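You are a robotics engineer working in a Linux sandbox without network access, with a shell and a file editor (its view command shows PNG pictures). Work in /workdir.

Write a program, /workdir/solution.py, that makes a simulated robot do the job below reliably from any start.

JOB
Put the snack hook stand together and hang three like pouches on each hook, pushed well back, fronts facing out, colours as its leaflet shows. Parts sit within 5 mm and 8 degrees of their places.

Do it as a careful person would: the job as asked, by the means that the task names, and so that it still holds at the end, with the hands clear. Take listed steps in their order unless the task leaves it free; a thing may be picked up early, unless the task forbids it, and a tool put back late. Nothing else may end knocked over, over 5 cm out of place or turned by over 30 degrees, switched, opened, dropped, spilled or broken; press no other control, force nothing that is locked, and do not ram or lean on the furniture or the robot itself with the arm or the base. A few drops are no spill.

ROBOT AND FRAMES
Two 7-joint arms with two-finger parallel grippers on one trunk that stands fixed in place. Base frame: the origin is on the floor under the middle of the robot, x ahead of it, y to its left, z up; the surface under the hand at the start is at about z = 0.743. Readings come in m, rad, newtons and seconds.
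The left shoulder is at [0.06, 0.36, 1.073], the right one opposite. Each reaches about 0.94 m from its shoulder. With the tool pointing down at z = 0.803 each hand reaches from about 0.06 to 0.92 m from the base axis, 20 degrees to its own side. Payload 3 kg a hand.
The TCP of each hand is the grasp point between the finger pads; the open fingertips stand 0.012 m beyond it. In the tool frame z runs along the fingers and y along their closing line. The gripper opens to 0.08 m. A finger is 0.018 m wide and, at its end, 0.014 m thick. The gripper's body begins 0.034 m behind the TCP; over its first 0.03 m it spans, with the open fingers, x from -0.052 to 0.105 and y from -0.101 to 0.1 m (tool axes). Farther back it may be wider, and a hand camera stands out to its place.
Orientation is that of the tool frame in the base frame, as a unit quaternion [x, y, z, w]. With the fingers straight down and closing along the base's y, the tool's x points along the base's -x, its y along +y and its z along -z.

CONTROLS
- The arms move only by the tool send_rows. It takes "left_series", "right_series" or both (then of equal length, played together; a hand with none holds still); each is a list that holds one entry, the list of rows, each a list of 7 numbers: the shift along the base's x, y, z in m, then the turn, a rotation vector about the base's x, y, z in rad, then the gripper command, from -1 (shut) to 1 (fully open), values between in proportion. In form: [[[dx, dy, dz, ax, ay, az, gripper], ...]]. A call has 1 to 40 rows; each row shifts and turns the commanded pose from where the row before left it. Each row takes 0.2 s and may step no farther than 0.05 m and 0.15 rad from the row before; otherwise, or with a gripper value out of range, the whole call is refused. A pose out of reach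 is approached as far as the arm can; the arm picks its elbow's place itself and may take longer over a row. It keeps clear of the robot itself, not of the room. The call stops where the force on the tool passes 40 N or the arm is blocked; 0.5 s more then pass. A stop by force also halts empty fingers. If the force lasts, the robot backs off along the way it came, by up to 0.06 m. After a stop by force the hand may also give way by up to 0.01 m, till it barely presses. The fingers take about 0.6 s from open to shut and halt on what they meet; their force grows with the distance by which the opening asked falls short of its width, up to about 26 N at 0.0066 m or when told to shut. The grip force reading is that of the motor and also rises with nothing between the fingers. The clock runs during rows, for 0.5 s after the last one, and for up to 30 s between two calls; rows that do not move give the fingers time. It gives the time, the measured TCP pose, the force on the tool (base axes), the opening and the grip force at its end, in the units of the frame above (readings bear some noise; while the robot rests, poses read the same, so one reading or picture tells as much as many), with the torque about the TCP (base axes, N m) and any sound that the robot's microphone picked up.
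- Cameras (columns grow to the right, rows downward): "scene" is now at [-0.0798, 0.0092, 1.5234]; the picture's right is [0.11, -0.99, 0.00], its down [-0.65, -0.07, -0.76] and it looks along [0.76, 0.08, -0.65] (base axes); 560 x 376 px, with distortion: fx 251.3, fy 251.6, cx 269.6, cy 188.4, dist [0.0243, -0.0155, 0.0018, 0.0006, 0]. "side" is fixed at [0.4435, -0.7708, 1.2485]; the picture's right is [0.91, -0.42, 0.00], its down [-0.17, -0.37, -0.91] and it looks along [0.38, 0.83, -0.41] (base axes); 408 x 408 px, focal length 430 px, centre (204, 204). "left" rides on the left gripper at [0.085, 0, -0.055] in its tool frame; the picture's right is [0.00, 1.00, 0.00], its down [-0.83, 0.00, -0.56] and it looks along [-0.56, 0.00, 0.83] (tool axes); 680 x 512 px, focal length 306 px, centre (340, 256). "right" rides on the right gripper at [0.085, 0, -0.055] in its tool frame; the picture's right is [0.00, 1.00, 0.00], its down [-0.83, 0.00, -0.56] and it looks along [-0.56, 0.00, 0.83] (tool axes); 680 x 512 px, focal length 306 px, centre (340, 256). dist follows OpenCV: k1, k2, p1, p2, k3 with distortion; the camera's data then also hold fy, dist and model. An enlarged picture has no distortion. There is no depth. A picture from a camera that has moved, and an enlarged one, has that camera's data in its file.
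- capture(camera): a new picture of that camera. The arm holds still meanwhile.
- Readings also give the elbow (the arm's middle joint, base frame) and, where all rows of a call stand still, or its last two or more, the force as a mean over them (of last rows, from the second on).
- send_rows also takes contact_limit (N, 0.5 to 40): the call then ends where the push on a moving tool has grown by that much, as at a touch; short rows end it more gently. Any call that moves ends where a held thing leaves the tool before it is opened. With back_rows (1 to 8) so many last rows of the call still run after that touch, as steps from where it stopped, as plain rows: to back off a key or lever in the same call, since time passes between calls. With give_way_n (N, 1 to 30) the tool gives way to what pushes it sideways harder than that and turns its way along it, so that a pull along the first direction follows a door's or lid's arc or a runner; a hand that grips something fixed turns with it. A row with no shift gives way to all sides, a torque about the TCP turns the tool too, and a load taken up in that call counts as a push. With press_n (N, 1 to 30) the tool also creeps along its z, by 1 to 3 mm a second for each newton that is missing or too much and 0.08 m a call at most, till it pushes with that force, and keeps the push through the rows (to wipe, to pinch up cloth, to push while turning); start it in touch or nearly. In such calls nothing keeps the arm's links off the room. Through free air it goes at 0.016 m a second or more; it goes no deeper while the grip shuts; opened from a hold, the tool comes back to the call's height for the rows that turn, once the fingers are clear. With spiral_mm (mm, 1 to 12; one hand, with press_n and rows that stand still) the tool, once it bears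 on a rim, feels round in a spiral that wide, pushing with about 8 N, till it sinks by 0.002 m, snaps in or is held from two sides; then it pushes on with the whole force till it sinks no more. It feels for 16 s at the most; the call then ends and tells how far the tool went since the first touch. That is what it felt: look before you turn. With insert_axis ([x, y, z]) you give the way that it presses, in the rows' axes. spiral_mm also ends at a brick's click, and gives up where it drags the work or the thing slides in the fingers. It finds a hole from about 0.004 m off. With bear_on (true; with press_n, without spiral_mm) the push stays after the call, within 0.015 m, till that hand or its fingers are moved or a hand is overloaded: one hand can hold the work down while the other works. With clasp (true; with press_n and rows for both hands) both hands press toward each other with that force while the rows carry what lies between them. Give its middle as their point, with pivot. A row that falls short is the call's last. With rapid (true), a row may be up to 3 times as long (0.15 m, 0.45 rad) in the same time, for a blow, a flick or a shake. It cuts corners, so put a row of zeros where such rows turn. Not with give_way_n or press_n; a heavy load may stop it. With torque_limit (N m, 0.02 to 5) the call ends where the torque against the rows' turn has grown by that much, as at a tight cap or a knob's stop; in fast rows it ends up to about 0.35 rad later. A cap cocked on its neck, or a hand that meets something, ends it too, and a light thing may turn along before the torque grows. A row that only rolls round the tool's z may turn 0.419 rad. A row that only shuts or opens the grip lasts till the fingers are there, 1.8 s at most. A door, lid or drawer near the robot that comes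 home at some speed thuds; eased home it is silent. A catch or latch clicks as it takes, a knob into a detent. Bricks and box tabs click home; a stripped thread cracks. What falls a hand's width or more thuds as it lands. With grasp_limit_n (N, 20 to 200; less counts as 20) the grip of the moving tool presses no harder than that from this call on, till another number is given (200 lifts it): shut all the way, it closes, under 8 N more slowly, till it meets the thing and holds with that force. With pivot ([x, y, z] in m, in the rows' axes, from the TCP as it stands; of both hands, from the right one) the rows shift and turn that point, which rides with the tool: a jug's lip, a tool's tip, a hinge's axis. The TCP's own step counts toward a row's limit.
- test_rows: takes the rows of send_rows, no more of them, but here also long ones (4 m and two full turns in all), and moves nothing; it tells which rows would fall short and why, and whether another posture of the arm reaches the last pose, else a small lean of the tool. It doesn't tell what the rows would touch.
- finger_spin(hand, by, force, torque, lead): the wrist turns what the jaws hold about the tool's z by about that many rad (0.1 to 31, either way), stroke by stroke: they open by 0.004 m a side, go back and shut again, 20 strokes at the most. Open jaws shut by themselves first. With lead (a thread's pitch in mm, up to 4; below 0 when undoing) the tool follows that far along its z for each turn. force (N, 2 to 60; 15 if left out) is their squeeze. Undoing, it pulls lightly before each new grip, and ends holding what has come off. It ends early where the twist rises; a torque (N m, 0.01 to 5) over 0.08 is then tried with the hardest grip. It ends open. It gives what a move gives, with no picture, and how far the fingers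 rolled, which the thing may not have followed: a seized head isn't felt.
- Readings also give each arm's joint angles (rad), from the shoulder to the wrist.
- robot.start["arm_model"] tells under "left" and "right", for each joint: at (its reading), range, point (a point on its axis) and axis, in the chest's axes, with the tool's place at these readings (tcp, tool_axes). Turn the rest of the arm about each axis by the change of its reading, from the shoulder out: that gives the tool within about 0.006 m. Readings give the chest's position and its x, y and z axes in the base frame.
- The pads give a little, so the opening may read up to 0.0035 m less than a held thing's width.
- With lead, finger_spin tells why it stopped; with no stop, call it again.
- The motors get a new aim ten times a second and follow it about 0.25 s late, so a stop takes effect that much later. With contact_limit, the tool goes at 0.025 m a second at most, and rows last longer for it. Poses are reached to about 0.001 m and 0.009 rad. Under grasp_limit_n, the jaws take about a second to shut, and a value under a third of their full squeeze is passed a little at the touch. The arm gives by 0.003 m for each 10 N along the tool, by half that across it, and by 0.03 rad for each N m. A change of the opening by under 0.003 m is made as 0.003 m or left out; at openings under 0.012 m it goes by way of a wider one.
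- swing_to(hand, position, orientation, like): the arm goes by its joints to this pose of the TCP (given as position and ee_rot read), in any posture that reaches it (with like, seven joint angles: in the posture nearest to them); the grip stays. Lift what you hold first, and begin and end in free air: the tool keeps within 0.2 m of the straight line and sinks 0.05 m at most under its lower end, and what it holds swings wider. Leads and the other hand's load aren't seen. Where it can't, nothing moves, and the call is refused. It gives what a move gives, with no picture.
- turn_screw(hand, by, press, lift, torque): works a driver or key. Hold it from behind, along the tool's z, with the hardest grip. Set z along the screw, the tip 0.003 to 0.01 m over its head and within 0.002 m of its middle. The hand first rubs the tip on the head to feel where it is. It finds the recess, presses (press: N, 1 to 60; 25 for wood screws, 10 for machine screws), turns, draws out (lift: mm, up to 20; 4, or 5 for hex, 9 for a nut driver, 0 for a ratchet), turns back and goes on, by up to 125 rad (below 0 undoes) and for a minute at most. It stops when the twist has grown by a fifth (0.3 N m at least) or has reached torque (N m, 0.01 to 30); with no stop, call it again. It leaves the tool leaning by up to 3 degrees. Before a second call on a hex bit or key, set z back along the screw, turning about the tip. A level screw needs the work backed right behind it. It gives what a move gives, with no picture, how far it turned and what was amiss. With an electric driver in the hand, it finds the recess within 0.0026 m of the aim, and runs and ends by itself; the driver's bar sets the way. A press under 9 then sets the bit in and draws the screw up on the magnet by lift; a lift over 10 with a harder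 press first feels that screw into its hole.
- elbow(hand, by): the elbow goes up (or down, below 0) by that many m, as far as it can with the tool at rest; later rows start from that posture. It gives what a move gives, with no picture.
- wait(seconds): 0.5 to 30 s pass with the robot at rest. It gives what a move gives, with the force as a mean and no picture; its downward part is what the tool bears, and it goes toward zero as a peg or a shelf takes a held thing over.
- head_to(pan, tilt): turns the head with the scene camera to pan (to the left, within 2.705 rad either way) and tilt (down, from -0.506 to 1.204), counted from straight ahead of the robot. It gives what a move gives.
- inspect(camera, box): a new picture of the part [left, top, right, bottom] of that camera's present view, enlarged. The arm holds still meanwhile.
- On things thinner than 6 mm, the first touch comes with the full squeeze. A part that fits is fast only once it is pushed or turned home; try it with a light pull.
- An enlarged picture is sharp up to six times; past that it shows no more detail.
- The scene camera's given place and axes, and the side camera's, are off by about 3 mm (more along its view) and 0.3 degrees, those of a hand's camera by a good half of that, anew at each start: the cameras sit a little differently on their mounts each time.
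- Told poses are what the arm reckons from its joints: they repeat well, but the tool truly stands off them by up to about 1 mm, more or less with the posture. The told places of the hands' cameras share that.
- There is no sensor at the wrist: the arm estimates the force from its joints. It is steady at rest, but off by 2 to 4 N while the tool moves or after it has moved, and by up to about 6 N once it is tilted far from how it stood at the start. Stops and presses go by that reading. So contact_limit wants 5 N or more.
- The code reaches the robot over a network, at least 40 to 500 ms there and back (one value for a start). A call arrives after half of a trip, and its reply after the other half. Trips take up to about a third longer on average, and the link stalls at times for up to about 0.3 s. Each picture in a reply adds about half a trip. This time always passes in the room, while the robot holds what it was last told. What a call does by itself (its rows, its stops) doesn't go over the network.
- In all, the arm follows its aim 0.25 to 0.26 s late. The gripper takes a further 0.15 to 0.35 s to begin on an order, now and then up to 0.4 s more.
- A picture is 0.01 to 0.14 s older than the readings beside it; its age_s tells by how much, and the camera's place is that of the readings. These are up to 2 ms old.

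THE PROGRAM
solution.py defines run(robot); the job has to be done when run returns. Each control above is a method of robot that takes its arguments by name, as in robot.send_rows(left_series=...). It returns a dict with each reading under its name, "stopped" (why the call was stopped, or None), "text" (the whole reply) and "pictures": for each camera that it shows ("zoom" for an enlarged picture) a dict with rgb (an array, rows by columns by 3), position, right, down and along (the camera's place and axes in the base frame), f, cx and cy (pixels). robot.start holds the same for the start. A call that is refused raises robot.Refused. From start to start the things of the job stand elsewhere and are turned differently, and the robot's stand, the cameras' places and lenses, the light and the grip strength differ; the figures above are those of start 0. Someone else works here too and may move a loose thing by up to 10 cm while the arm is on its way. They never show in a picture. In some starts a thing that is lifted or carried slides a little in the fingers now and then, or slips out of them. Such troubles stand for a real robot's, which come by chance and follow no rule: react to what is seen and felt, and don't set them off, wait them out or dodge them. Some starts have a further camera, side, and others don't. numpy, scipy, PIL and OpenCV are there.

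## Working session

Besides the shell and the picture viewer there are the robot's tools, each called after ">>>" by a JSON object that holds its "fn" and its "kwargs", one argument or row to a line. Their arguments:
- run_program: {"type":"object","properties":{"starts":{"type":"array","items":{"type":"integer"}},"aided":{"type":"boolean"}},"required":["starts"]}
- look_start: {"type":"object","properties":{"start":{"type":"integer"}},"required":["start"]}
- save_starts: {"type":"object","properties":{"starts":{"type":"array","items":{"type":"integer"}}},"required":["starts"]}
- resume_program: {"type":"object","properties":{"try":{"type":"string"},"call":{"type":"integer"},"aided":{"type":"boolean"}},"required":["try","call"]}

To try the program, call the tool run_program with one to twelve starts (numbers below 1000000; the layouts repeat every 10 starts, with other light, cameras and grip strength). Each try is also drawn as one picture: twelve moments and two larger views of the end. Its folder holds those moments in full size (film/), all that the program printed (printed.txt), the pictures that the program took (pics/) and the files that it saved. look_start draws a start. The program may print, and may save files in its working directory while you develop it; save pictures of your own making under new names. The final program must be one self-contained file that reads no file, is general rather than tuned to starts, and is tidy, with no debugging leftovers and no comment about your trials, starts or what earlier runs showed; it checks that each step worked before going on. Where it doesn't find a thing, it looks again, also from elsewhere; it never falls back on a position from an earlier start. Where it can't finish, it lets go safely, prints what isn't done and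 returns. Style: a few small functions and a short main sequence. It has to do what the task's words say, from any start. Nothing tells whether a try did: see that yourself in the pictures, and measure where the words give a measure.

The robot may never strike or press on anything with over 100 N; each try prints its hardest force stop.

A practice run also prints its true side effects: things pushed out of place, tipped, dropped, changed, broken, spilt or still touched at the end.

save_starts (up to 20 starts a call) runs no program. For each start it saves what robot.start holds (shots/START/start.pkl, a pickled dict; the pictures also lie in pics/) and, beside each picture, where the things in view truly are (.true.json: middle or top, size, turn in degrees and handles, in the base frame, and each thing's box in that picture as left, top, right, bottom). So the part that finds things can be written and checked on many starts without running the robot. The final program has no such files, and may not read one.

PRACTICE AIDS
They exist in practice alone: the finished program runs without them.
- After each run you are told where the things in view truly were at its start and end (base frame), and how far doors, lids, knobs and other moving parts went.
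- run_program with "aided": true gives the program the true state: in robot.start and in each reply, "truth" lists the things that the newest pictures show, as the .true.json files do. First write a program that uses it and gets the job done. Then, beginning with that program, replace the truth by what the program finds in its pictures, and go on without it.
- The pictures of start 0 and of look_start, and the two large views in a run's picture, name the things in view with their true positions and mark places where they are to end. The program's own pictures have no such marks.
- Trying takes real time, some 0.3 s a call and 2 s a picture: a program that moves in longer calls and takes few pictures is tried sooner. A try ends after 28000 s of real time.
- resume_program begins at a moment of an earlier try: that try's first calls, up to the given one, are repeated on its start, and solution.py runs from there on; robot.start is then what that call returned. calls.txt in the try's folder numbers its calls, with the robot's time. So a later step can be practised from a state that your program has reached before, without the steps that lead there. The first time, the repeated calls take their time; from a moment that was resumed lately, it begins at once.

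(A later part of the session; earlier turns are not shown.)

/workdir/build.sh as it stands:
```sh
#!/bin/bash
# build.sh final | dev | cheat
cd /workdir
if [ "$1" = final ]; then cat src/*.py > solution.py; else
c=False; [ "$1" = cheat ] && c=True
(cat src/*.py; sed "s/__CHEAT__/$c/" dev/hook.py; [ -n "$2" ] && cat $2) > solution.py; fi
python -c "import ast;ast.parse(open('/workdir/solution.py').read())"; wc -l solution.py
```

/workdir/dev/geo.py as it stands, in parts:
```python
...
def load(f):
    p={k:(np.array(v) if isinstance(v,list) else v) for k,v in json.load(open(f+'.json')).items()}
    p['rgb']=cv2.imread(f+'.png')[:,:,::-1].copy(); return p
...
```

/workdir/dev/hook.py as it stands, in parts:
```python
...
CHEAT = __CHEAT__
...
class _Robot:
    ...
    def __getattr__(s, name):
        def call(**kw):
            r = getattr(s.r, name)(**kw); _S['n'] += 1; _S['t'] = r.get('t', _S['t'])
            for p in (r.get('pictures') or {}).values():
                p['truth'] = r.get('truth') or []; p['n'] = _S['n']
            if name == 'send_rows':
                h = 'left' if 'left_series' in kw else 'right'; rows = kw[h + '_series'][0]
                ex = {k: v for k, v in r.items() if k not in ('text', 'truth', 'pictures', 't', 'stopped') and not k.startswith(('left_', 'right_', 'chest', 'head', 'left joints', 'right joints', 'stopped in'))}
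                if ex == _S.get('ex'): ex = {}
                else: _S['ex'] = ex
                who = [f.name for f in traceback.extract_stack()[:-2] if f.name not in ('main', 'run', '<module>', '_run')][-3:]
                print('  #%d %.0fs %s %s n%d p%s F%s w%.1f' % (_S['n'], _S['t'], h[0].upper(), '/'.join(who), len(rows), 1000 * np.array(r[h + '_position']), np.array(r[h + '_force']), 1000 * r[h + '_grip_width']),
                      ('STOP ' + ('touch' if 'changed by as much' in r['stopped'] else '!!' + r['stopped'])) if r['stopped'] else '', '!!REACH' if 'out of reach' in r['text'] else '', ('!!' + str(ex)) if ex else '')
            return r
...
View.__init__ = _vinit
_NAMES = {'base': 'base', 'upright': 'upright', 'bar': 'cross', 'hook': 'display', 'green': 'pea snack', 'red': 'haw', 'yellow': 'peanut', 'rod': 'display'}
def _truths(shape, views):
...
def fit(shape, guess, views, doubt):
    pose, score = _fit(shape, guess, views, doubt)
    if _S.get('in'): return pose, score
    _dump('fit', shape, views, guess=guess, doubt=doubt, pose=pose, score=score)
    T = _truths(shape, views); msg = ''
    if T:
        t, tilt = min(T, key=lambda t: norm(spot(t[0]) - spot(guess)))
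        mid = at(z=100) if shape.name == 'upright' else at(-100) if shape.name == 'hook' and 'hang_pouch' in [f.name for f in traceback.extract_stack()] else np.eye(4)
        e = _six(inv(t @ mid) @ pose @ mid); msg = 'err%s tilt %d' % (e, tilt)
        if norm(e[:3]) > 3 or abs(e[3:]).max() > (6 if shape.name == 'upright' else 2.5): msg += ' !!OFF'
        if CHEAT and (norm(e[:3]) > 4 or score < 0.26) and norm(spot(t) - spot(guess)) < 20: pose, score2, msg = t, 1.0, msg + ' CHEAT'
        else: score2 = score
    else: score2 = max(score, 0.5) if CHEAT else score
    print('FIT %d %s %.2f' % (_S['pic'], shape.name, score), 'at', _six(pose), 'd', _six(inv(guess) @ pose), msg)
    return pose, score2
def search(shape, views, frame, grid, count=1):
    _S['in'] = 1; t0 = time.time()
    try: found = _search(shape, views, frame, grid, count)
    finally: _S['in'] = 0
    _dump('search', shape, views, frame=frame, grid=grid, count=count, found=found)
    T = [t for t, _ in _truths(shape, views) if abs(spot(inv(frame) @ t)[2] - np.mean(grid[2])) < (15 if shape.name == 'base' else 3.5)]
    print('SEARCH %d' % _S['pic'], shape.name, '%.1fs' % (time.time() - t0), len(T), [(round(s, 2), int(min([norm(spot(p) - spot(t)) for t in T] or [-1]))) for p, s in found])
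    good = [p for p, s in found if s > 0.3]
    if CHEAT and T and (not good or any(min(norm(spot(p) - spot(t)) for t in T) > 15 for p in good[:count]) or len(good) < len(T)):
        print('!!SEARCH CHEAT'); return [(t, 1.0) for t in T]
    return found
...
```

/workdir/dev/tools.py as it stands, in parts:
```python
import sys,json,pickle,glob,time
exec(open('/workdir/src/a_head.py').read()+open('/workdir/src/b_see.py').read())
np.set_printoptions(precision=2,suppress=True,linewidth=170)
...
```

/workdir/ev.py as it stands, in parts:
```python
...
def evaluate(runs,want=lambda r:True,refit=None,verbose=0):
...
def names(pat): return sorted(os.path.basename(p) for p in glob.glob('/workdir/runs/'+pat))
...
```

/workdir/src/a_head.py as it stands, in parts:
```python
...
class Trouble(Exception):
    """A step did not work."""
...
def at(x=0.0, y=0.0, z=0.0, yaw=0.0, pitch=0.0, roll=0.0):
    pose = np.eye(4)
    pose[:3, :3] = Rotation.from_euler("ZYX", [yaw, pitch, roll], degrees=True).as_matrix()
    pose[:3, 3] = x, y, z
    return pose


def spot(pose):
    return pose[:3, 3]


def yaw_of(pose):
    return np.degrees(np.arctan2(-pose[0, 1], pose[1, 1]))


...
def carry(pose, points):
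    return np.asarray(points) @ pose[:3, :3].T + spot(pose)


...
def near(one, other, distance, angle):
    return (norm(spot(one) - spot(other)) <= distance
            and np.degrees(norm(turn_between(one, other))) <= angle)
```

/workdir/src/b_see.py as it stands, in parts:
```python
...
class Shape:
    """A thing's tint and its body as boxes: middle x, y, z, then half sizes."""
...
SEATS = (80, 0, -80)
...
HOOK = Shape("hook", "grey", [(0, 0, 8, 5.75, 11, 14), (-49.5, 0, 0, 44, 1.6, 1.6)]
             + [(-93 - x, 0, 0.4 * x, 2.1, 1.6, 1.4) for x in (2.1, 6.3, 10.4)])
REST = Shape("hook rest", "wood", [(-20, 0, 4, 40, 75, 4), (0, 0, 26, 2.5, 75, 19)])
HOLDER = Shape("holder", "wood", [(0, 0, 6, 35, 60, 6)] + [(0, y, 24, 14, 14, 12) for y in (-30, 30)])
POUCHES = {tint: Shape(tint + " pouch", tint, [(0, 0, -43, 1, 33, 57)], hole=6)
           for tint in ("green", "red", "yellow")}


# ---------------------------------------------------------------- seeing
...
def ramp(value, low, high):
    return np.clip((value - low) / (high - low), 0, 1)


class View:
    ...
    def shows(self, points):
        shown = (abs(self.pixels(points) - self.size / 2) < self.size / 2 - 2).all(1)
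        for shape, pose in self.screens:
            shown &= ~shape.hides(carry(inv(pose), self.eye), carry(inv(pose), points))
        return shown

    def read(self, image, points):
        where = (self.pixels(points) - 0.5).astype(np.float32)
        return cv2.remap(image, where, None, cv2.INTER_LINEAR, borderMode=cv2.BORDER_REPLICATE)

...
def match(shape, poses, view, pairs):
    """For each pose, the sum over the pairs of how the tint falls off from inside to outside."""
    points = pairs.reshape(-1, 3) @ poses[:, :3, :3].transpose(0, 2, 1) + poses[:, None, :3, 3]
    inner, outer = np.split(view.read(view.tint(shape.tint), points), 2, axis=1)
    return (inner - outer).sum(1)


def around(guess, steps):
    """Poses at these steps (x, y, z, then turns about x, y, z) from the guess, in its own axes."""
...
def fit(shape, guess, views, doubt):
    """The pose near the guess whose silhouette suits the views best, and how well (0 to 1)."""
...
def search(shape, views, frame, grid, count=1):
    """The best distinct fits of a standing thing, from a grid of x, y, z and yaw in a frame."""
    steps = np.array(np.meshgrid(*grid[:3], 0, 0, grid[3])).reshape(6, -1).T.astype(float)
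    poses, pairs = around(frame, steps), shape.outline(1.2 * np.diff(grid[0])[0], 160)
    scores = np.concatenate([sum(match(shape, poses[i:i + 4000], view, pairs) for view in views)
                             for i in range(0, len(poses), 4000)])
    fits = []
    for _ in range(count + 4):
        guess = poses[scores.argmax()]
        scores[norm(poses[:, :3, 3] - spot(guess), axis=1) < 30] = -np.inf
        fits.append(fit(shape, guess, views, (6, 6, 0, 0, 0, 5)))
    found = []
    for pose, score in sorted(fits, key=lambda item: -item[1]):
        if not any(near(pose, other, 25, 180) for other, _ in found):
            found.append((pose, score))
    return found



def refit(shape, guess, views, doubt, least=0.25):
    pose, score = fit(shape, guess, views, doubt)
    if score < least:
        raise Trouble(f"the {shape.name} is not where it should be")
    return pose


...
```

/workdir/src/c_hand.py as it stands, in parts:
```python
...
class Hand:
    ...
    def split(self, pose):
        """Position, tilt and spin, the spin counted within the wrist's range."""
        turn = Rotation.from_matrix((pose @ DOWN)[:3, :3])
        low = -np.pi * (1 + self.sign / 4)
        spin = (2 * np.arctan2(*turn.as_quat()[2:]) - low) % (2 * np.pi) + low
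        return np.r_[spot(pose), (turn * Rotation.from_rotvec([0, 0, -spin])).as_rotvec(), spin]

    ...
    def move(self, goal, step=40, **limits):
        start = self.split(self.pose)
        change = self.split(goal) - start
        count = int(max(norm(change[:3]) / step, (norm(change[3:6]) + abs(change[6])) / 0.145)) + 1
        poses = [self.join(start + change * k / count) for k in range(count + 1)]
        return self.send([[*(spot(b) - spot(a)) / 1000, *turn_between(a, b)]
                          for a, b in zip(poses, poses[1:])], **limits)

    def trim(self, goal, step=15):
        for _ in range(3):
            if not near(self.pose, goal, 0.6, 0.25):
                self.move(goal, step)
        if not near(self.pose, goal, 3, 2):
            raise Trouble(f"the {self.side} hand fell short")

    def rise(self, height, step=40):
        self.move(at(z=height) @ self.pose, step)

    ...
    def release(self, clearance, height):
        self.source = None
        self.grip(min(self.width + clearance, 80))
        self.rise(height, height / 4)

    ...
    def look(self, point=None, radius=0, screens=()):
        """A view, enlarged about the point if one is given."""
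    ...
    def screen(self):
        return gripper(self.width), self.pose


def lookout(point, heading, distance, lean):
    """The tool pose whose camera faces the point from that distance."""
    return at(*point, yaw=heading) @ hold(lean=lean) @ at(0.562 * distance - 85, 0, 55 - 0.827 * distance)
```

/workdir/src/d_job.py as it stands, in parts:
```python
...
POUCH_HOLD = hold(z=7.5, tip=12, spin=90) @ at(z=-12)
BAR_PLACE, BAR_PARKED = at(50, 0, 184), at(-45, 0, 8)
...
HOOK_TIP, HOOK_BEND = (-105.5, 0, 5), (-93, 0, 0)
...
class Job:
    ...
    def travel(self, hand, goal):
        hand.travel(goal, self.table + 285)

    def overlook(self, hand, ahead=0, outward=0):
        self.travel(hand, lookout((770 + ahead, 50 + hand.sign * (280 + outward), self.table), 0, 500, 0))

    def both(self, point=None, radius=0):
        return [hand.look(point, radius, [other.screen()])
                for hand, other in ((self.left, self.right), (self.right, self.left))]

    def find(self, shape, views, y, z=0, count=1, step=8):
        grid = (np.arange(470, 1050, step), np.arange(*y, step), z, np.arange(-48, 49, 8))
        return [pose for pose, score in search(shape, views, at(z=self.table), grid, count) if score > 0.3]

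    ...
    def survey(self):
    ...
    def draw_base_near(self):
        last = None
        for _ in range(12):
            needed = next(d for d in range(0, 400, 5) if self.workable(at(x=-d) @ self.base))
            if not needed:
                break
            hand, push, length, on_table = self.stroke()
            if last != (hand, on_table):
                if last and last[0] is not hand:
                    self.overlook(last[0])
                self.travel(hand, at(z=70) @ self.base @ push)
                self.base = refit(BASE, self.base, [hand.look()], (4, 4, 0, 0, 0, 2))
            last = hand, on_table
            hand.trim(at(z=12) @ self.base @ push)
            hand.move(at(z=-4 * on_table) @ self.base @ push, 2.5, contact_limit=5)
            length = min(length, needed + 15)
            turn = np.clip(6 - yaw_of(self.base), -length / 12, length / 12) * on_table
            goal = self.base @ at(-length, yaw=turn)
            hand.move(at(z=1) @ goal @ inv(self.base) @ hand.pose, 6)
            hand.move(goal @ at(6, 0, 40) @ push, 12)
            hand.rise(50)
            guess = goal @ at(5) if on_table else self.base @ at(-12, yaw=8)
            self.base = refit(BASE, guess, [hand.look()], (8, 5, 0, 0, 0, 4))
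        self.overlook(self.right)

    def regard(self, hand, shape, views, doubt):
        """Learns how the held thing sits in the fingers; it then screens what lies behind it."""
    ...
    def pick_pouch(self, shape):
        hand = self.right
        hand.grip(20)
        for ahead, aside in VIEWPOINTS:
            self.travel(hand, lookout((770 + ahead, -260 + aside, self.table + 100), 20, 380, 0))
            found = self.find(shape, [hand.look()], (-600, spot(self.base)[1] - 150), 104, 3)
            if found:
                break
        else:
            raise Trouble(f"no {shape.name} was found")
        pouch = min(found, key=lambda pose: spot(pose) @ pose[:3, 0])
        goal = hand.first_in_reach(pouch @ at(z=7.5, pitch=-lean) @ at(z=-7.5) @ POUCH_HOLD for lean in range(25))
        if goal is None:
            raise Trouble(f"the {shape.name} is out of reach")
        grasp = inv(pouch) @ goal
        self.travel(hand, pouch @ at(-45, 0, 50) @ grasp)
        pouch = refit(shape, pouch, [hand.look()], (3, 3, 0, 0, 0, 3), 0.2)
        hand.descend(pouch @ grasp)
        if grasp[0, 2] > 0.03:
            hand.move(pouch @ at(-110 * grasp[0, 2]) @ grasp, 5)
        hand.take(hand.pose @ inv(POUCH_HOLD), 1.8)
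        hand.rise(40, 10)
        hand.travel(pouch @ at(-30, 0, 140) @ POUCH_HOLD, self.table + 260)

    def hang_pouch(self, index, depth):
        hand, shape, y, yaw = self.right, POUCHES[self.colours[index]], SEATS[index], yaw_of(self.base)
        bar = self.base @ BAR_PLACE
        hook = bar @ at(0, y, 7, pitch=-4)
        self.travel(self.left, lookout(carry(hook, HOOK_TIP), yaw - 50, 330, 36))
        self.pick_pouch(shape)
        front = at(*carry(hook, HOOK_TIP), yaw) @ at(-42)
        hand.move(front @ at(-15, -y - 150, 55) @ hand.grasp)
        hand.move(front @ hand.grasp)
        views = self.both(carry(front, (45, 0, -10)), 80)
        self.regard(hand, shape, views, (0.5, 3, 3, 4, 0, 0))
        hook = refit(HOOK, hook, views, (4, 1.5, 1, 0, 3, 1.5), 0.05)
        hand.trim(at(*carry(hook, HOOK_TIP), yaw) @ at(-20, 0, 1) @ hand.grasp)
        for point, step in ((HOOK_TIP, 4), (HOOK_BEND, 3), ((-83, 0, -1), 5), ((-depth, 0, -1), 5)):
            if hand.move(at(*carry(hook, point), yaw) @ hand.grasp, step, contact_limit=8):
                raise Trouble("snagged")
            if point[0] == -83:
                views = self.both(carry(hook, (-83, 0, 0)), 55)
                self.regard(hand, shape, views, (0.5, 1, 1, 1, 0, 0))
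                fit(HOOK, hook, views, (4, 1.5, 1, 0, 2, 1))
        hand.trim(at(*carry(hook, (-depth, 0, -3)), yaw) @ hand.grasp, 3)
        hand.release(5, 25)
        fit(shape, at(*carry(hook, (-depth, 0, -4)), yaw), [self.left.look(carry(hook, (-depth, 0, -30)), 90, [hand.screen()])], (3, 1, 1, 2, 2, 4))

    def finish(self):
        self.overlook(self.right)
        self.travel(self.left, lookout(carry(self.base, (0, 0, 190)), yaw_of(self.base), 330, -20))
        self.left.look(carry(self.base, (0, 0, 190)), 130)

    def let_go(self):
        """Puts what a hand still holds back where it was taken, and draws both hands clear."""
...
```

View /workdir/v/a.png

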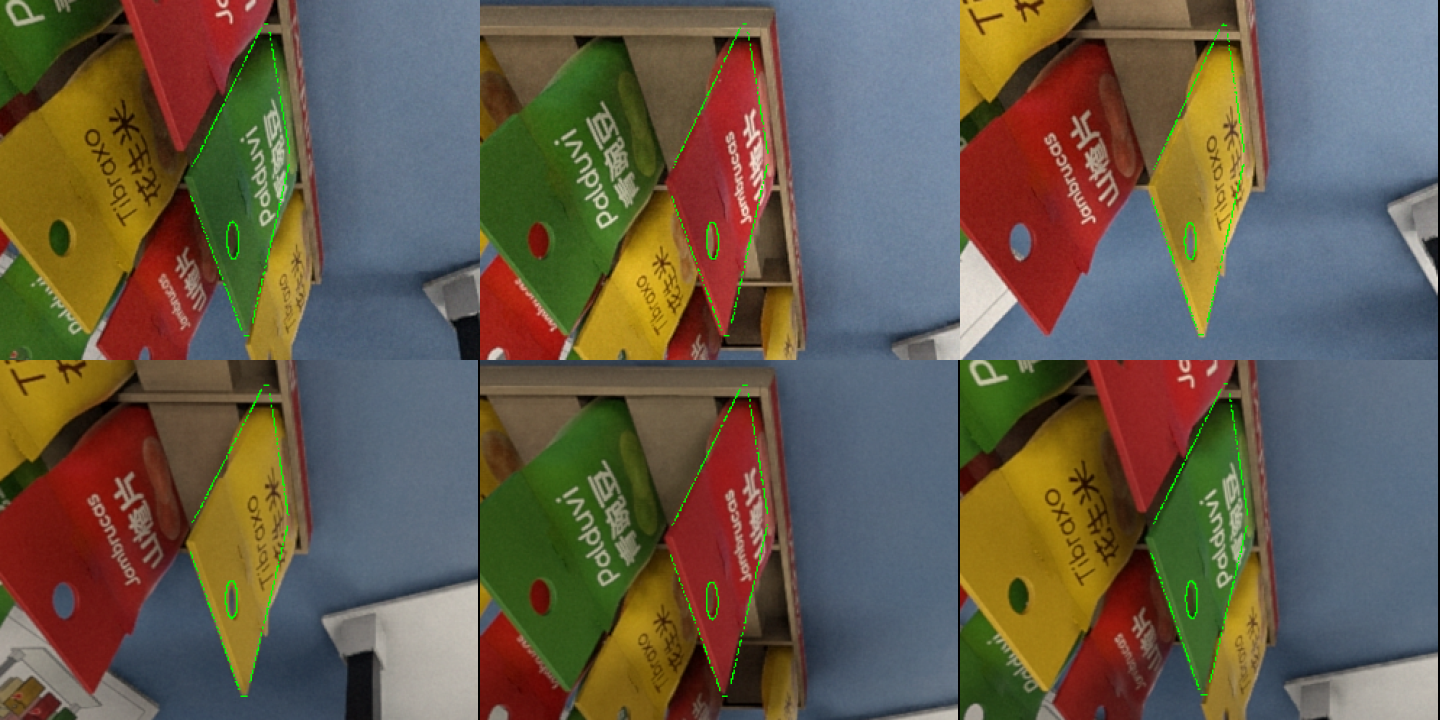

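```bash
cd /workdir && cat > t13.py <<'E'
exec(open('/workdir/ev.py').read().split("if __name__")[0])
b=[(0,0,-4,1,33,18)]
for run in names('01[45]*'):
    print(run)
    want=lambda r:'pouch' in r['shape'][0] and tuple(r['doubt'])==(3,3,0,0,0,3) and r['score']>0.2
    evaluate([run],want,lambda sh,r,v:fit(Shape(sh.name,sh.tint,b,6),r['guess'],v,(3,3,2,0,0,3)))
    want=lambda r:'pouch' in r['shape'][0] and r['doubt'][3]==4
    evaluate([run],want,lambda sh,r,v:fit(Shape(sh.name,sh.tint,b,6),r['guess'],v[:1],(0,3,3,4,0,0)))
    evaluate([run],want,lambda sh,r,v:fit(Shape(sh.name,sh.tint,b,6),r['guess'],v[:1],(2,3,3,4,0,0)))
E
python t13.py
```

```text
014_start0
hang_pouch/pouch           n  9 mean   1.6   0.3  -1.0  -0.7   0.0   0.0 | sd   0.5   0.9   1.1   0.3 | max   2.7   1.4   2.7   1.2 | sc 0.46 0.53
hang_pouch/pouch           n  9 mean   1.4  -0.7   0.7  -0.1  -0.1  -0.5 | sd   0.5   0.7   0.5   0.3 | max   2.0   2.2   1.4   0.5 | sc 0.39 0.49
hang_pouch/pouch           n  9 mean   2.9  -3.0  -0.4  -0.1  -0.1  -0.2 | sd   0.6   1.0   0.6   0.3 | max   3.5   4.9   1.4   0.5 | sc 0.39 0.51
014_start8
hang_pouch/pouch           n  9 mean   1.7   1.1  -1.0  -0.0   0.0   0.0 | sd   0.8   1.1   1.1   0.4 | max   3.1   2.7   2.5   0.8 | sc 0.47 0.54
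hang_pouch/pouch           n  9 mean   1.0  -0.6   0.3  -0.1   0.0  -0.1 | sd   0.2   0.6   0.5   0.2 | max   1.4   1.4   1.0   0.5 | sc 0.43 0.50
hang_pouch/pouch           n  9 mean   2.9  -3.4  -1.1  -0.1   0.0   0.4 | sd   0.6   1.3   0.5   0.2 | max   3.9   4.4   2.1   0.5 | sc 0.48 0.54
015_start21
pick_pouch/pouch           n  9 mean   0.8  -0.4  -0.1  -0.3   0.0   0.0 | sd   0.7   1.0   1.7   0.4 | max   1.7   2.6   4.1   0.8 | sc 0.47 0.53
regard/pouch               n  8 mean   0.7   0.5   0.7  -0.1  -0.1  -1.3 | sd   0.3   0.7   0.6   0.4 | max   1.1   1.7   1.4   0.6 | sc 0.36 0.40
regard/pouch               n  8 mean   3.7  -3.8  -1.5  -0.1  -0.1  -0.9 | sd   1.6   2.2   1.1   0.4 | max   6.6   7.4   4.0   0.6 | sc 0.39 0.48
015_start22
pick_pouch/pouch           n  9 mean   1.6  -0.7  -1.5   0.1   0.0   0.0 | sd   1.7   1.2   1.3   0.4 | max   3.1   3.2   3.1   0.7 | sc 0.45 0.53
regard/pouch               n  9 mean   1.4   1.4   1.6   0.1  -0.1  -0.3 | sd   0.3   0.6   0.6   0.3 | max   1.9   2.3   2.8   0.7 | sc 0.32 0.44
regard/pouch               n  9 mean   4.9  -3.3  -0.7   0.1  -0.1   0.1 | sd   0.8   1.1   0.7   0.3 | max   6.7   5.0   2.1   0.7 | sc 0.38 0.50
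```

```bash
cd /workdir && python - <<'E'
s=open('src/b_see.py').read()
s=s.replace('''    """For each pose, the sum over the pairs of how the tint falls off from inside to outside."""
    points = pairs.reshape(-1, 3) @ poses[:, :3, :3].transpose(0, 2, 1) + poses[:, None, :3, 3]
''','''    """For each pose, the sum over the pairs of how the tint falls off from inside to outside.
    Bare steel has no tint of its own, so any change of colour counts there."""
    points = pairs.reshape(-1, 3) @ poses[:, :3, :3].transpose(0, 2, 1) + poses[:, None, :3, 3]
    if shape.tint == "steel":
        inner, outer = np.split(np.sqrt(view.read(view.rgb, points)), 2, axis=1)
        return ramp(abs(inner - outer).sum(2), 0, 0.3).sum(1)
''')
s=s.replace('''REST = Shape(''','''TIP = Shape("hook's tip", "steel", [(-75.5, 0, 0, 17.5, 1.6, 1.6), *HOOK.boxes[2:]])
REST = Shape(''')
s=s.replace('''           for tint in ("green", "red", "yellow")}
''','''           for tint in ("green", "red", "yellow")}
HEADERS = {tint: Shape(tint + " pouch", tint, [(0, 0, -4, 1, 33, 18)], hole=6) for tint in POUCHES}
''')
s=s.replace('''        fits.append(fit(shape, guess, views, (6, 6, 0, 0, 0, 5)))
''','''        pose, score = fit(shape, guess, views, (6, 6, 0, 0, 0, 5))
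        shown = np.any([view.shows(carry(pose, pairs[0])) for view in views], axis=0)
        fits.append((pose, score * shown.mean()))
''').replace("near(pose, other, 25, 180)","near(pose, other, 70, 180)")
open('src/b_see.py','w').write(s)
s=open('src/d_job.py').read()
s=s.replace('''        self.overlook(self.right)

    def regard''','''        if last:
            self.survey()

    def regard''')
s=s.replace("def find(self, shape, views, y, z=0, count=1, step=8):","def find(self, shape, views, y, z=0, count=1, step=8, least=0.3):").replace("if score > 0.3]","if score > least]")
s=s.replace("spot(self.base)[1] - 150), 104, 3)","spot(self.base)[1] - 150), 104, 3, least=0.41)")
s=s.replace("pouch = refit(shape, pouch, [hand.look()], (3, 3, 0, 0, 0, 3), 0.2)","pouch = refit(HEADERS[shape.tint], pouch, [hand.look()], (3, 3, 0.7, 0, 0, 3), 0.33)")
a=s.index("    def hang_pouch"); b=s.index("    def finish")
s=s[:a]+'''    def hang_pouch(self, index, depth):
        hand, colour, y, yaw = self.right, self.colours[index], SEATS[index], yaw_of(self.base)
        hook = self.base @ BAR_PLACE @ at(-2, y, 7, pitch=-5)
        self.travel(self.left, lookout(carry(hook, HOOK_TIP), yaw - 30, 330, 36))
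        self.pick_pouch(POUCHES[colour])

        def onto(point):
            return at(*carry(hook, point), yaw) @ hand.grasp
        hand.move(onto((-160, -y - 170, 15)), 25)
        hand.move(onto((-150, -18, 10)), 25)
        views = self.both(carry(hook, (-118, -10, 0)), 55)
        held = refit(HEADERS[colour], hand.pose @ inv(hand.grasp), views[:1], (0, 3, 3, 4, 0, 0), 0.2)
        hand.grasp = inv(held) @ hand.pose
        for view in views:
            view.screens.append((POUCHES[colour], held))
        hook = refit(TIP, hook, views, (3, 0, 0, 0, 2, 1.5), 0.5)
        hand.trim(onto(np.add(HOOK_TIP, (-15, 0, 2))))
        for point, step in ((HOOK_TIP, 4), (HOOK_BEND, 3), ((-76, 0, -1), 5), ((-depth, 0, -1), 5)):
            if hand.move(onto(point), step, contact_limit=8):
                raise Trouble("snagged")
            if point[0] == -76:
                views = self.both(carry(hook, (-83, 0, 0)), 55)
                for view in views:
                    view.screens.append((POUCHES[colour], hand.pose @ inv(hand.grasp)))
                fit(TIP, hook, views, (2, 0, 0, 0, 1, 1))
        hand.trim(onto((-depth, 0, -3)), 3)
        hand.release(5, 25)
        fit(POUCHES[colour], at(*carry(hook, (-depth, 0, -4)), yaw), [self.left.look(carry(hook, (-depth, 0, -30)), 90, [hand.screen()])], (2, 1, 1, 2, 2, 3))

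'''+s[b:]
s=s.replace('''        hand.rise(40, 10)
        hand.travel(pouch @ at(-30, 0, 140) @ POUCH_HOLD, self.table + 260)
''','''        hand.rise(40, 10)
        hand.move(pouch @ at(-25, 0, 75) @ POUCH_HOLD, 20)
''')
s=s.replace("yaw_of(self.base), 330, -20))","yaw_of(self.base), 300, -20))")
open('src/d_job.py','w').write(s)
s=open('/workdir/dev/hook.py').read()
s=s.replace("at(-100) if shape.name == 'hook' and 'hang_pouch' in [f.name for f in traceback.extract_stack()] else","at(-100) if 'tip' in shape.name else").replace("'rod': 'display'","\"hook's\": 'display'")
s=s.replace("if CHEAT and (norm(e[:3]) > 4 or score < 0.26)","if CHEAT and (norm(e[:3]) > 6 or score < 0.2)").replace("if norm(e[:3]) > 3 or abs(e[3:]).max() > (6 if shape.name == 'upright' else 2.5)","if score > 0.05 and (norm(e[:3]) > 4 or abs(e[3:]).max() > 4)")
s=s.replace("good = [p for p, s in found if s > 0.3]","good = [p for p, s in found if s > (0.41 if count > 1 else 0.3)]")
s=s.replace("if r['stopped'] else '', '!!REACH'","if r['stopped'] else '', ('!!TEXT ' + r['text'][:400].replace('\\n', ' ')) if r[h + '_grip_width'] < 0.0008 else '', '!!REACH'")
open('/workdir/dev/hook.py','w').write(s)
E
cat > rep.sh <<'E'
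#!/bin/bash
for r in runs/$1; do echo "== $r"; grep -E '!!|CHEAT|^Trouble|^Not|^Done|^[A-EG-RT-Za-z]' $r/printed.txt | grep -v "^Counter({('green', 'red', 'yellow'): [2-9]})" | sed 's/ at \[[^]]*\] d \[[^]]*\]//; s/  */ /g' | cut -c1-${2:-200}; done
E
chmod +x rep.sh; grep -E "^FIT .* pouch" runs/015_start22/printed.txt | awk 'NR%4==0' | sed 's/ at \[[^]]*\]//; s/  */ /g'
```

```text
FIT 54 green pouch 0.68 d [2. 0.2 0.1 0.8 2.6 0.7] err[ 3.8 -0.7 1. 1.7 2.6 0.7] tilt 0 !!OFF
FIT 61 red pouch 0.53 d [-0.2 -0.7 1.5 0.9 -0.8 1. ] err[-1.1 1.6 1.8 0.8 -0.8 1. ] tilt 3
FIT 68 yellow pouch 0.67 d [ 0. -0.9 0.8 -0.2 -1.2 0.7] err[ 1.3 0.6 0.9 0.7 -1.2 0.7] tilt 2
FIT 75 green pouch 0.37 d [ 0.4 -0.1 0.4 0.2 -1.1 1.3] err[-0.6 1.9 1.3 0.2 -1.1 1.3] tilt 3
FIT 82 red pouch 0.39 d [ 2.3 -1.1 0.4 -1.1 -0.2 1.2] err[ 1.2 0.3 -0.1 -0.2 -0.2 1.2] tilt 3
FIT 89 yellow pouch 0.37 d [-0.3 -1.1 0.5 1.5 -0.2 0.5] err[ 1.2 0.6 -0. 1.5 -0.2 0.5] tilt 1
FIT 96 green pouch 0.34 d [3.3 0.5 0.2 2.3 0.2 1.1] err[ 1.9 -0.6 -0. 2.3 0.2 1.1] tilt 2
FIT 103 red pouch 0.40 d [ 0.9 -0.3 1. -1.3 -0.1 1.6] err[ 1. 1.9 0.5 -0.3 -0.1 1.6] tilt 3
FIT 110 yellow pouch 0.39 d [ 0.5 -0.5 0.4 0.2 -0.8 -0.4] err[ 0.9 1.6 0.6 0.2 -0.8 -0.4] tilt 2
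```

```bash
cd /workdir && sed -i 's/hand.move(pouch @ at(-25, 0, 75) @ POUCH_HOLD, 20)/hand.move(pouch @ at(-20, 0, 122) @ POUCH_HOLD, 20)/; s/hand.move(onto((-160, -y - 170, 15)), 25)/hand.move(onto((-150, -y - 215, 48)), 25)/' src/d_job.py && python - <<'E'
import json,glob,numpy as np
exec(open('/workdir/src/a_head.py').read())
for s in range(10):
    seen={}
    for f in glob.glob(f'/workdir/shots/{s}/pics/*.true.json'):
        d=json.load(open(f))
        for t in d: seen[(t['name'],tuple(round(x,2) for x in t['centre']))]=t
    b=[t for t in seen.values() if 'base' in t['name']][0]; B=at(670,1000*b['centre'][1],0,6)
    P=sorted([carry(inv(B),1000*np.array(t['centre']))[:2].round().tolist()+[t['yaw']+90] for t in seen.values() if 'pouch' in t['name']],key=lambda p:-p[1])
    print(s,P[:3],'farthest x',max(t['centre'][0] for t in seen.values() if 'pouch' in t['name']))
E
./build.sh cheat
```

```text
780 solution.py
Traceback (most recent call last):
  File "<stdin>", line 7, in <module>
TypeError: string indices must be integers, not 'str'
```

```bash
cd /workdir && cat > t14.py <<'E'
import json,glob,numpy as np
exec(open('/workdir/src/a_head.py').read())
for s in range(10):
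    seen={}
    for f in glob.glob(f'/workdir/shots/{s}/pics/*.true.json'):
        d=json.load(open(f))
        for t in d['things']: seen[(t['name'],tuple(round(x,2) for x in t['centre']))]=t
    b=[t for t in seen.values() if 'base' in t['name']][0]; B=at(670,1000*b['centre'][1],0,6)
    P=sorted([carry(inv(B),1000*np.array(t['centre']))[:2].round().tolist()+[t['yaw']+90] for t in seen.values() if 'pouch' in t['name']],key=lambda p:-p[1])
    print(s,P[:3],'farthest x',max(t['centre'][0] for t in seen.values() if 'pouch' in t['name']))
print([k for k in d if k!='things'], {k:d[k] for k in d if k!='things'})
E
python t14.py | cut -c1-900
```

```text
0 [[133.0, -275.0, 9.0], [77.0, -278.0, 9.0], [23.0, -280.0, 9.0]] farthest x 0.852
1 [[64.0, -256.0, -11.0], [116.0, -273.0, -11.0], [169.0, -289.0, -11.0]] farthest x 0.868
2 [[104.0, -246.0, -25.0], [151.0, -274.0, -25.0], [198.0, -303.0, -25.0]] farthest x 0.899
3 [[85.0, -238.0, 17.0], [30.0, -249.0, 17.0], [-24.0, -259.0, 17.0]] farthest x 0.82
4 [[-40.0, -239.0, 2.0], [15.0, -243.0, 2.0], [69.0, -248.0, 2.0]] farthest x 0.77
5 [[-16.0, -291.0, 6.0], [93.0, -292.0, 6.0], [38.0, -292.0, 6.0]] farthest x 0.806
6 [[95.0, -254.0, -20.0], [144.0, -279.0, -20.0], [193.0, -303.0, -20.0]] farthest x 0.894
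7 [[19.0, -278.0, -1.0], [74.0, -285.0, -1.0], [128.0, -292.0, -1.0]] farthest x 0.828
8 [[109.0, -237.0, 13.0], [55.0, -244.0, 13.0], [-0.0, -250.0, 13.0]] farthest x 0.836
9 [[98.0, -279.0, -23.0], [146.0, -306.0, -23.0], [194.0, -333.0, -23.0]] farthest x 0.898
['time_s'] {'time_s': 0.0}
```

>>> {"fn": "run_program", "kwargs": {
  "starts": [23,24,25,26],
  "aided": true
}}

```text
start 23: the program ran to its end; ended at 118 s after 93 calls; force stops 0; side effects: none; picture: runs/016_start23/film.png
truly, at the start (base frame, m): hook stand base middle [0.815, 0.141, 0.751], turned -82.0 degrees; square upright middle [0.657, 0.585, 0.844], turned -111.0 degrees; square upright middle [0.636, 0.53, 0.844], turned -111.0 degrees; cross bar middle [0.947, 0.402, 0.748], turned -101.0 degrees; display hook middle [0.579, 0.415, 0.765], turned -72.0 degrees; pea snack pouch middle [0.694, -0.189, 0.793], turned -73.0 degrees; pea snack pouch middle [0.768, -0.243, 0.793], turned -73.0 degrees; pea snack pouch middle [0.779, -0.087, 0.793], turned -73.0 degrees; display hook middle [0.594, 0.368, 0.765], turned -72.0 degrees; haw sweet pouch middle [0.715, -0.259, 0.793], turned -73.0 degrees; haw sweet pouch middle [0.726, -0.103, 0.793], turned -73.0 degrees; haw sweet pouch middle [0.8, -0.157, 0.793], turned -73.0 degrees; display hook middle [0.61, 0.32, 0.765], turned -72.0 degrees; peanut snack pouch middle [0.673, -0.119, 0.793], turned -73.0 degrees; peanut snack pouch middle [0.747, -0.173, 0.793], turned -73.0 degrees; peanut snack pouch middle [0.82, -0.227, 0.793], turned -73.0 degrees
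truly, at the end (base frame, m): hook stand base middle [0.619, 0.123, 0.751], turned -84.0 degrees; square upright middle [0.657, 0.585, 0.844], turned -111.0 degrees; square upright middle [0.636, 0.53, 0.844], turned -111.0 degrees; cross bar middle [0.947, 0.402, 0.748], turned -101.0 degrees; display hook middle [0.579, 0.415, 0.765], turned -72.0 degrees; pea snack pouch middle [0.694, -0.189, 0.793], turned -73.0 degrees; pea snack pouch middle [0.768, -0.243, 0.793], turned -73.0 degrees; pea snack pouch middle [0.779, -0.087, 0.793], turned -73.0 degrees; display hook middle [0.594, 0.368, 0.765], turned -72.0 degrees; haw sweet pouch middle [0.715, -0.259, 0.793], turned -73.0 degrees; haw sweet pouch middle [0.726, -0.103, 0.793], turned -73.0 degrees; haw sweet pouch middle [0.8, -0.157, 0.793], turned -73.0 degrees; display hook middle [0.61, 0.32, 0.765], turned -72.0 degrees; peanut snack pouch middle [0.673, -0.119, 0.793], turned -73.0 degrees; peanut snack pouch middle [0.747, -0.173, 0.793], turned -73.0 degrees; peanut snack pouch middle [0.82, -0.227, 0.793], turned -73.0 degrees

start 24: the program ran to its end; ended at 312 s after 201 calls; force stops 0; side effects: none; picture: runs/016_start24/film.png
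truly, at the start (base frame, m): hook stand base middle [0.808, 0.138, 0.76], turned -90.0 degrees; square upright middle [0.734, 0.606, 0.853], turned -108.0 degrees; square upright middle [0.716, 0.549, 0.853], turned -108.0 degrees; cross bar middle [0.846, 0.477, 0.757], turned -81.0 degrees; display hook middle [0.671, 0.454, 0.774], turned -82.0 degrees; pea snack pouch middle [0.657, -0.177, 0.802], turned -88.0 degrees; pea snack pouch middle [0.715, -0.248, 0.802], turned -88.0 degrees; pea snack pouch middle [0.765, -0.101, 0.802], turned -88.0 degrees; display hook middle [0.678, 0.405, 0.774], turned -82.0 degrees; haw sweet pouch middle [0.66, -0.25, 0.802], turned -88.0 degrees; haw sweet pouch middle [0.71, -0.103, 0.802], turned -88.0 degrees; haw sweet pouch middle [0.767, -0.174, 0.802], turned -88.0 degrees; display hook middle [0.685, 0.355, 0.774], turned -82.0 degrees; peanut snack pouch middle [0.655, -0.104, 0.802], turned -88.0 degrees; peanut snack pouch middle [0.712, -0.176, 0.802], turned -88.0 degrees; peanut snack pouch middle [0.77, -0.247, 0.802], turned -88.0 degrees
truly, at the end (base frame, m): hook stand base middle [0.613, 0.123, 0.76], turned -84.0 degrees; square upright middle [0.677, -0.005, 0.849], turned -84.0 degrees; square upright middle [0.916, 0.515, 0.749], turned -57.0 degrees; cross bar middle [0.565, 0.119, 0.765], turned -84.0 degrees; display hook middle [0.671, 0.454, 0.774], turned -82.0 degrees; pea snack pouch middle [0.657, -0.177, 0.802], turned -88.0 degrees; pea snack pouch middle [0.715, -0.248, 0.802], turned -88.0 degrees; pea snack pouch middle [0.765, -0.101, 0.802], turned -88.0 degrees; display hook middle [0.678, 0.405, 0.774], turned -82.0 degrees; haw sweet pouch middle [0.66, -0.25, 0.802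], turned -88.0 degrees; haw sweet pouch middle [0.71, -0.103, 0.802], turned -88.0 degrees; haw sweet pouch middle [0.767, -0.174, 0.802], turned -88.0 degrees; display hook middle [0.685, 0.355, 0.774], turned -82.0 degrees; peanut snack pouch middle [0.655, -0.104, 0.802], turned -88.0 degrees; peanut snack pouch middle [0.712, -0.176, 0.802], turned -88.0 degrees; peanut snack pouch middle [0.77, -0.247, 0.802], turned -88.0 degrees

start 25: the program ran to its end; ended at 88 s after 51 calls; force stops 0; side effects: none; picture: runs/016_start25/film.png
truly, at the start (base frame, m): hook stand base middle [0.751, 0.128, 0.761], turned -84.0 degrees; square upright middle [0.538, 0.449, 0.854], turned -72.0 degrees; square upright middle [0.556, 0.392, 0.854], turned -72.0 degrees; cross bar middle [0.876, 0.328, 0.758], turned -70.0 degrees; display hook middle [0.697, 0.419, 0.776], turned -70.0 degrees; pea snack pouch middle [0.69, -0.236, 0.803], turned -84.0 degrees; pea snack pouch middle [0.752, -0.303, 0.803], turned -84.0 degrees; pea snack pouch middle [0.793, -0.153, 0.803], turned -84.0 degrees; display hook middle [0.714, 0.372, 0.776], turned -70.0 degrees; haw sweet pouch middle [0.697, -0.308, 0.803], turned -84.0 degrees; haw sweet pouch middle [0.738, -0.158, 0.803], turned -84.0 degrees; haw sweet pouch middle [0.8, -0.226, 0.803], turned -84.0 degrees; display hook middle [0.73, 0.325, 0.776], turned -70.0 degrees; peanut snack pouch middle [0.684, -0.163, 0.803], turned -84.0 degrees; peanut snack pouch middle [0.745, -0.231, 0.803], turned -84.0 degrees; peanut snack pouch middle [0.806, -0.298, 0.803], turned -84.0 degrees
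truly, at the end (base frame, m): hook stand base middle [0.621, 0.115, 0.761], turned -84.0 degrees; square upright middle [0.538, 0.449, 0.854], turned -72.0 degrees; square upright middle [0.556, 0.392, 0.854], turned -72.0 degrees; cross bar middle [0.876, 0.328, 0.758], turned -70.0 degrees; display hook middle [0.697, 0.419, 0.776], turned -70.0 degrees; pea snack pouch middle [0.69, -0.236, 0.803], turned -84.0 degrees; pea snack pouch middle [0.752, -0.303, 0.803], turned -84.0 degrees; pea snack pouch middle [0.793, -0.153, 0.803], turned -84.0 degrees; display hook middle [0.714, 0.372, 0.776], turned -70.0 degrees; haw sweet pouch middle [0.697, -0.308, 0.803], turned -84.0 degrees; haw sweet pouch middle [0.738, -0.158, 0.803], turned -84.0 degrees; haw sweet pouch middle [0.8, -0.226, 0.803], turned -84.0 degrees; display hook middle [0.73, 0.325, 0.776], turned -70.0 degrees; peanut snack pouch middle [0.684, -0.163, 0.803], turned -84.0 degrees; peanut snack pouch middle [0.745, -0.231, 0.803], turned -84.0 degrees; peanut snack pouch middle [0.806, -0.298, 0.803], turned -84.0 degrees

start 26: the program ran to its end; ended at 875 s after 633 calls; force stops 0; side effects: none; picture: runs/016_start26/film.png
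truly, at the start (base frame, m): hook stand base middle [0.772, 0.027, 0.762], turned -92.0 degrees; square upright middle [0.781, 0.536, 0.855], turned -108.0 degrees; square upright middle [0.762, 0.479, 0.855], turned -108.0 degrees; cross bar middle [0.886, 0.425, 0.759], turned -86.0 degrees; display hook middle [0.692, 0.344, 0.776], turned -69.0 degrees; pea snack pouch middle [0.765, -0.284, 0.804], turned -110.0 degrees; pea snack pouch middle [0.792, -0.372, 0.804], turned -110.0 degrees; pea snack pouch middle [0.894, -0.254, 0.804], turned -110.0 degrees; display hook middle [0.71, 0.297, 0.776], turned -69.0 degrees; haw sweet pouch middle [0.74, -0.353, 0.804], turned -110.0 degrees; haw sweet pouch middle [0.842, -0.235, 0.804], turned -110.0 degrees; haw sweet pouch middle [0.868, -0.322, 0.804], turned -110.0 degrees; display hook middle [0.728, 0.251, 0.776], turned -69.0 degrees; peanut snack pouch middle [0.791, -0.216, 0.804], turned -110.0 degrees; peanut snack pouch middle [0.817, -0.303, 0.804], turned -110.0 degrees; peanut snack pouch middle [0.843, -0.391, 0.804], turned -110.0 degrees
truly, at the end (base frame, m): hook stand base middle [0.669, 0.023, 0.762], turned -84.0 degrees; square upright middle [0.702, 0.162, 0.851], turned -84.0 degrees; square upright middle [0.731, -0.106, 0.851], turned -84.0 degrees; cross bar middle [0.713, 0.028, 0.943], turned -84.0 degrees; display hook middle [0.655, 0.102, 0.937], turned -84.0 degrees; pea snack pouch middle [0.681, 0.105, 0.885], turned -85.0 degrees; pea snack pouch middle [0.657, 0.103, 0.882], turned -83.0 degrees; pea snack pouch middle [0.634, 0.099, 0.88], turned -84.0 degrees; display hook middle [0.664, 0.023, 0.937], turned -84.0 degrees; haw sweet pouch middle [0.688, 0.025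, 0.885], turned -86.0 degrees; haw sweet pouch middle [0.667, 0.022, 0.883], turned -83.0 degrees; haw sweet pouch middle [0.643, 0.02, 0.88], turned -84.0 degrees; display hook middle [0.672, -0.057, 0.937], turned -84.0 degrees; peanut snack pouch middle [0.698, -0.055, 0.885], turned -79.0 degrees; peanut snack pouch middle [0.678, -0.058, 0.883], turned -84.0 degrees; peanut snack pouch middle [0.653, -0.06, 0.88], turned -84.0 degrees
```

```bash
cd /workdir && ./rep.sh '016*' 330
```

```text
== runs/016_start23
Trouble with the right upright: no upright stands in the holder
Trouble with the right upright: no upright stands in the holder
Not done: the right upright, fetching the cross bar, the left upright, the cross bar, hook 1, hook 2, hook 3, pouch 1 on hook 1, pouch 1 on hook 2, pouch 1 on hook 3, pouch 2 on hook 1, pouch 2 on hook 2, pouch 2 on hook 3, pouch 3 on hook 1, pouch 3 on hook 2, pouch 3 on hook 3, the last look
== runs/016_start24
FIT 20 upright 0.88 err[-2.7 -3.4 2.8 -2.4 0. 0. ] tilt 0 !!OFF
FIT 21 upright 0.85 err[-2.1 -3.3 2.8 -2.4 0. 0. ] tilt 0 !!OFF
FIT 22 upright 0.81 err[-4.6 -0.5 2.8 -3.1 0. 0. ] tilt 0 !!OFF
FIT 24 base 0.76 err[-3.8 0.6 4.3 0.2 0. 0. ] tilt 0 !!OFF
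FIT 26 base 0.72 err[-3.8 0.3 4.3 0.1 0. 0. ] tilt 0 !!OFF
FIT 28 base 0.71 err[-3.9 0.5 4.1 -0. 0. 0. ] tilt 0 !!OFF
Trouble with the right upright: the upright would not go home
FIT 36 upright 0.80 err[-4.3 0. 2.2 -1.6 0. 0. ] tilt 0 !!OFF
FIT 38 base 0.62 err[-3.8 0.9 5. 0.1 0. 0. ] tilt 0 !!OFF CHEAT
 #181 278s L _run_code/fetch_bar/move n13 p[714.5 187.8 847.1] F[ 0.3 0.4 -0.9] w34.5 !!{'heard': 'thud'}
Trouble with the left upright: no upright stands in the holder
Trouble with the left upright: no upright stands in the holder
Not done: the left upright, the cross bar, hook 1, hook 2, hook 3, pouch 1 on hook 1, pouch 1 on hook 2, pouch 1 on hook 3, pouch 2 on hook 1, pouch 2 on hook 2, pouch 2 on hook 3, pouch 3 on hook 1, pouch 3 on hook 2, pouch 3 on hook 3, the last look
== runs/016_start25
Trouble with the right upright: no upright stands in the holder
Trouble with the right upright: no upright stands in the holder
Not done: the right upright, fetching the cross bar, the left upright, the cross bar, hook 1, hook 2, hook 3, pouch 1 on hook 1, pouch 1 on hook 2, pouch 1 on hook 3, pouch 2 on hook 1, pouch 2 on hook 2, pouch 2 on hook 3, pouch 3 on hook 1, pouch 3 on hook 2, pouch 3 on hook 3, the last look
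== runs/016_start26
Trouble with the right upright: no upright stands in the holder
FIT 40 bar 0.56 err[ 1.6 5.8 1.5 -0.1 0. 0. ] tilt 0 !!OFF CHEAT
FIT 46 hook 0.66 err[ 3.6 3.3 1.7 0.3 -0. 0. ] tilt 2 !!OFF
FIT 51 hook 0.39 err[-2.4 -1. -3.9 0.4 4.3 0.6] tilt 4 !!OFF
Trouble with hook 1: the hook would not go home
FIT 80 green pouch 0.66 err[ 3.9 -2. -0.5 3.8 4.6 0.5] tilt 2 !!OFF
FIT 92 yellow pouch 0.59 err[ 4.1 -3.5 0.7 2.5 3.3 3.3] tilt 4 !!OFF
FIT 98 green pouch 0.43 err[ 0.5 -2. -0.6 4.2 -0.4 0.6] tilt 2 !!OFF
FIT 110 yellow pouch 0.31 err[-1.1 2.1 1.9 -6. -0.8 0.9] tilt 2 !!OFF
 #545 759s R hang_pouch/pick_pouch/move n5 p[ 873.3 -249.8 981.5] F[ 0.6 0.2 -2.9] w1.7 !!REACH !!{'right hand out of reach, approached as far as the arm can': 'row 5 (row 5: the arm is stretched; short by 0.008 m and 0.017 rad)'}
FIT 116 green pouch 0.41 err[-1.1 -1.1 0. 4.7 -0.7 0.3] tilt 2 !!OFF
FIT 124 yellow pouch 0.47 err[-4.4 -2.4 0.4 -1.4 0. 0. ] tilt 5 !!OFF
FIT 128 yellow pouch 0.41 err[-0.9 -1. 0. 4.6 -1.1 -0. ] tilt 2 !!OFF
Done.
```

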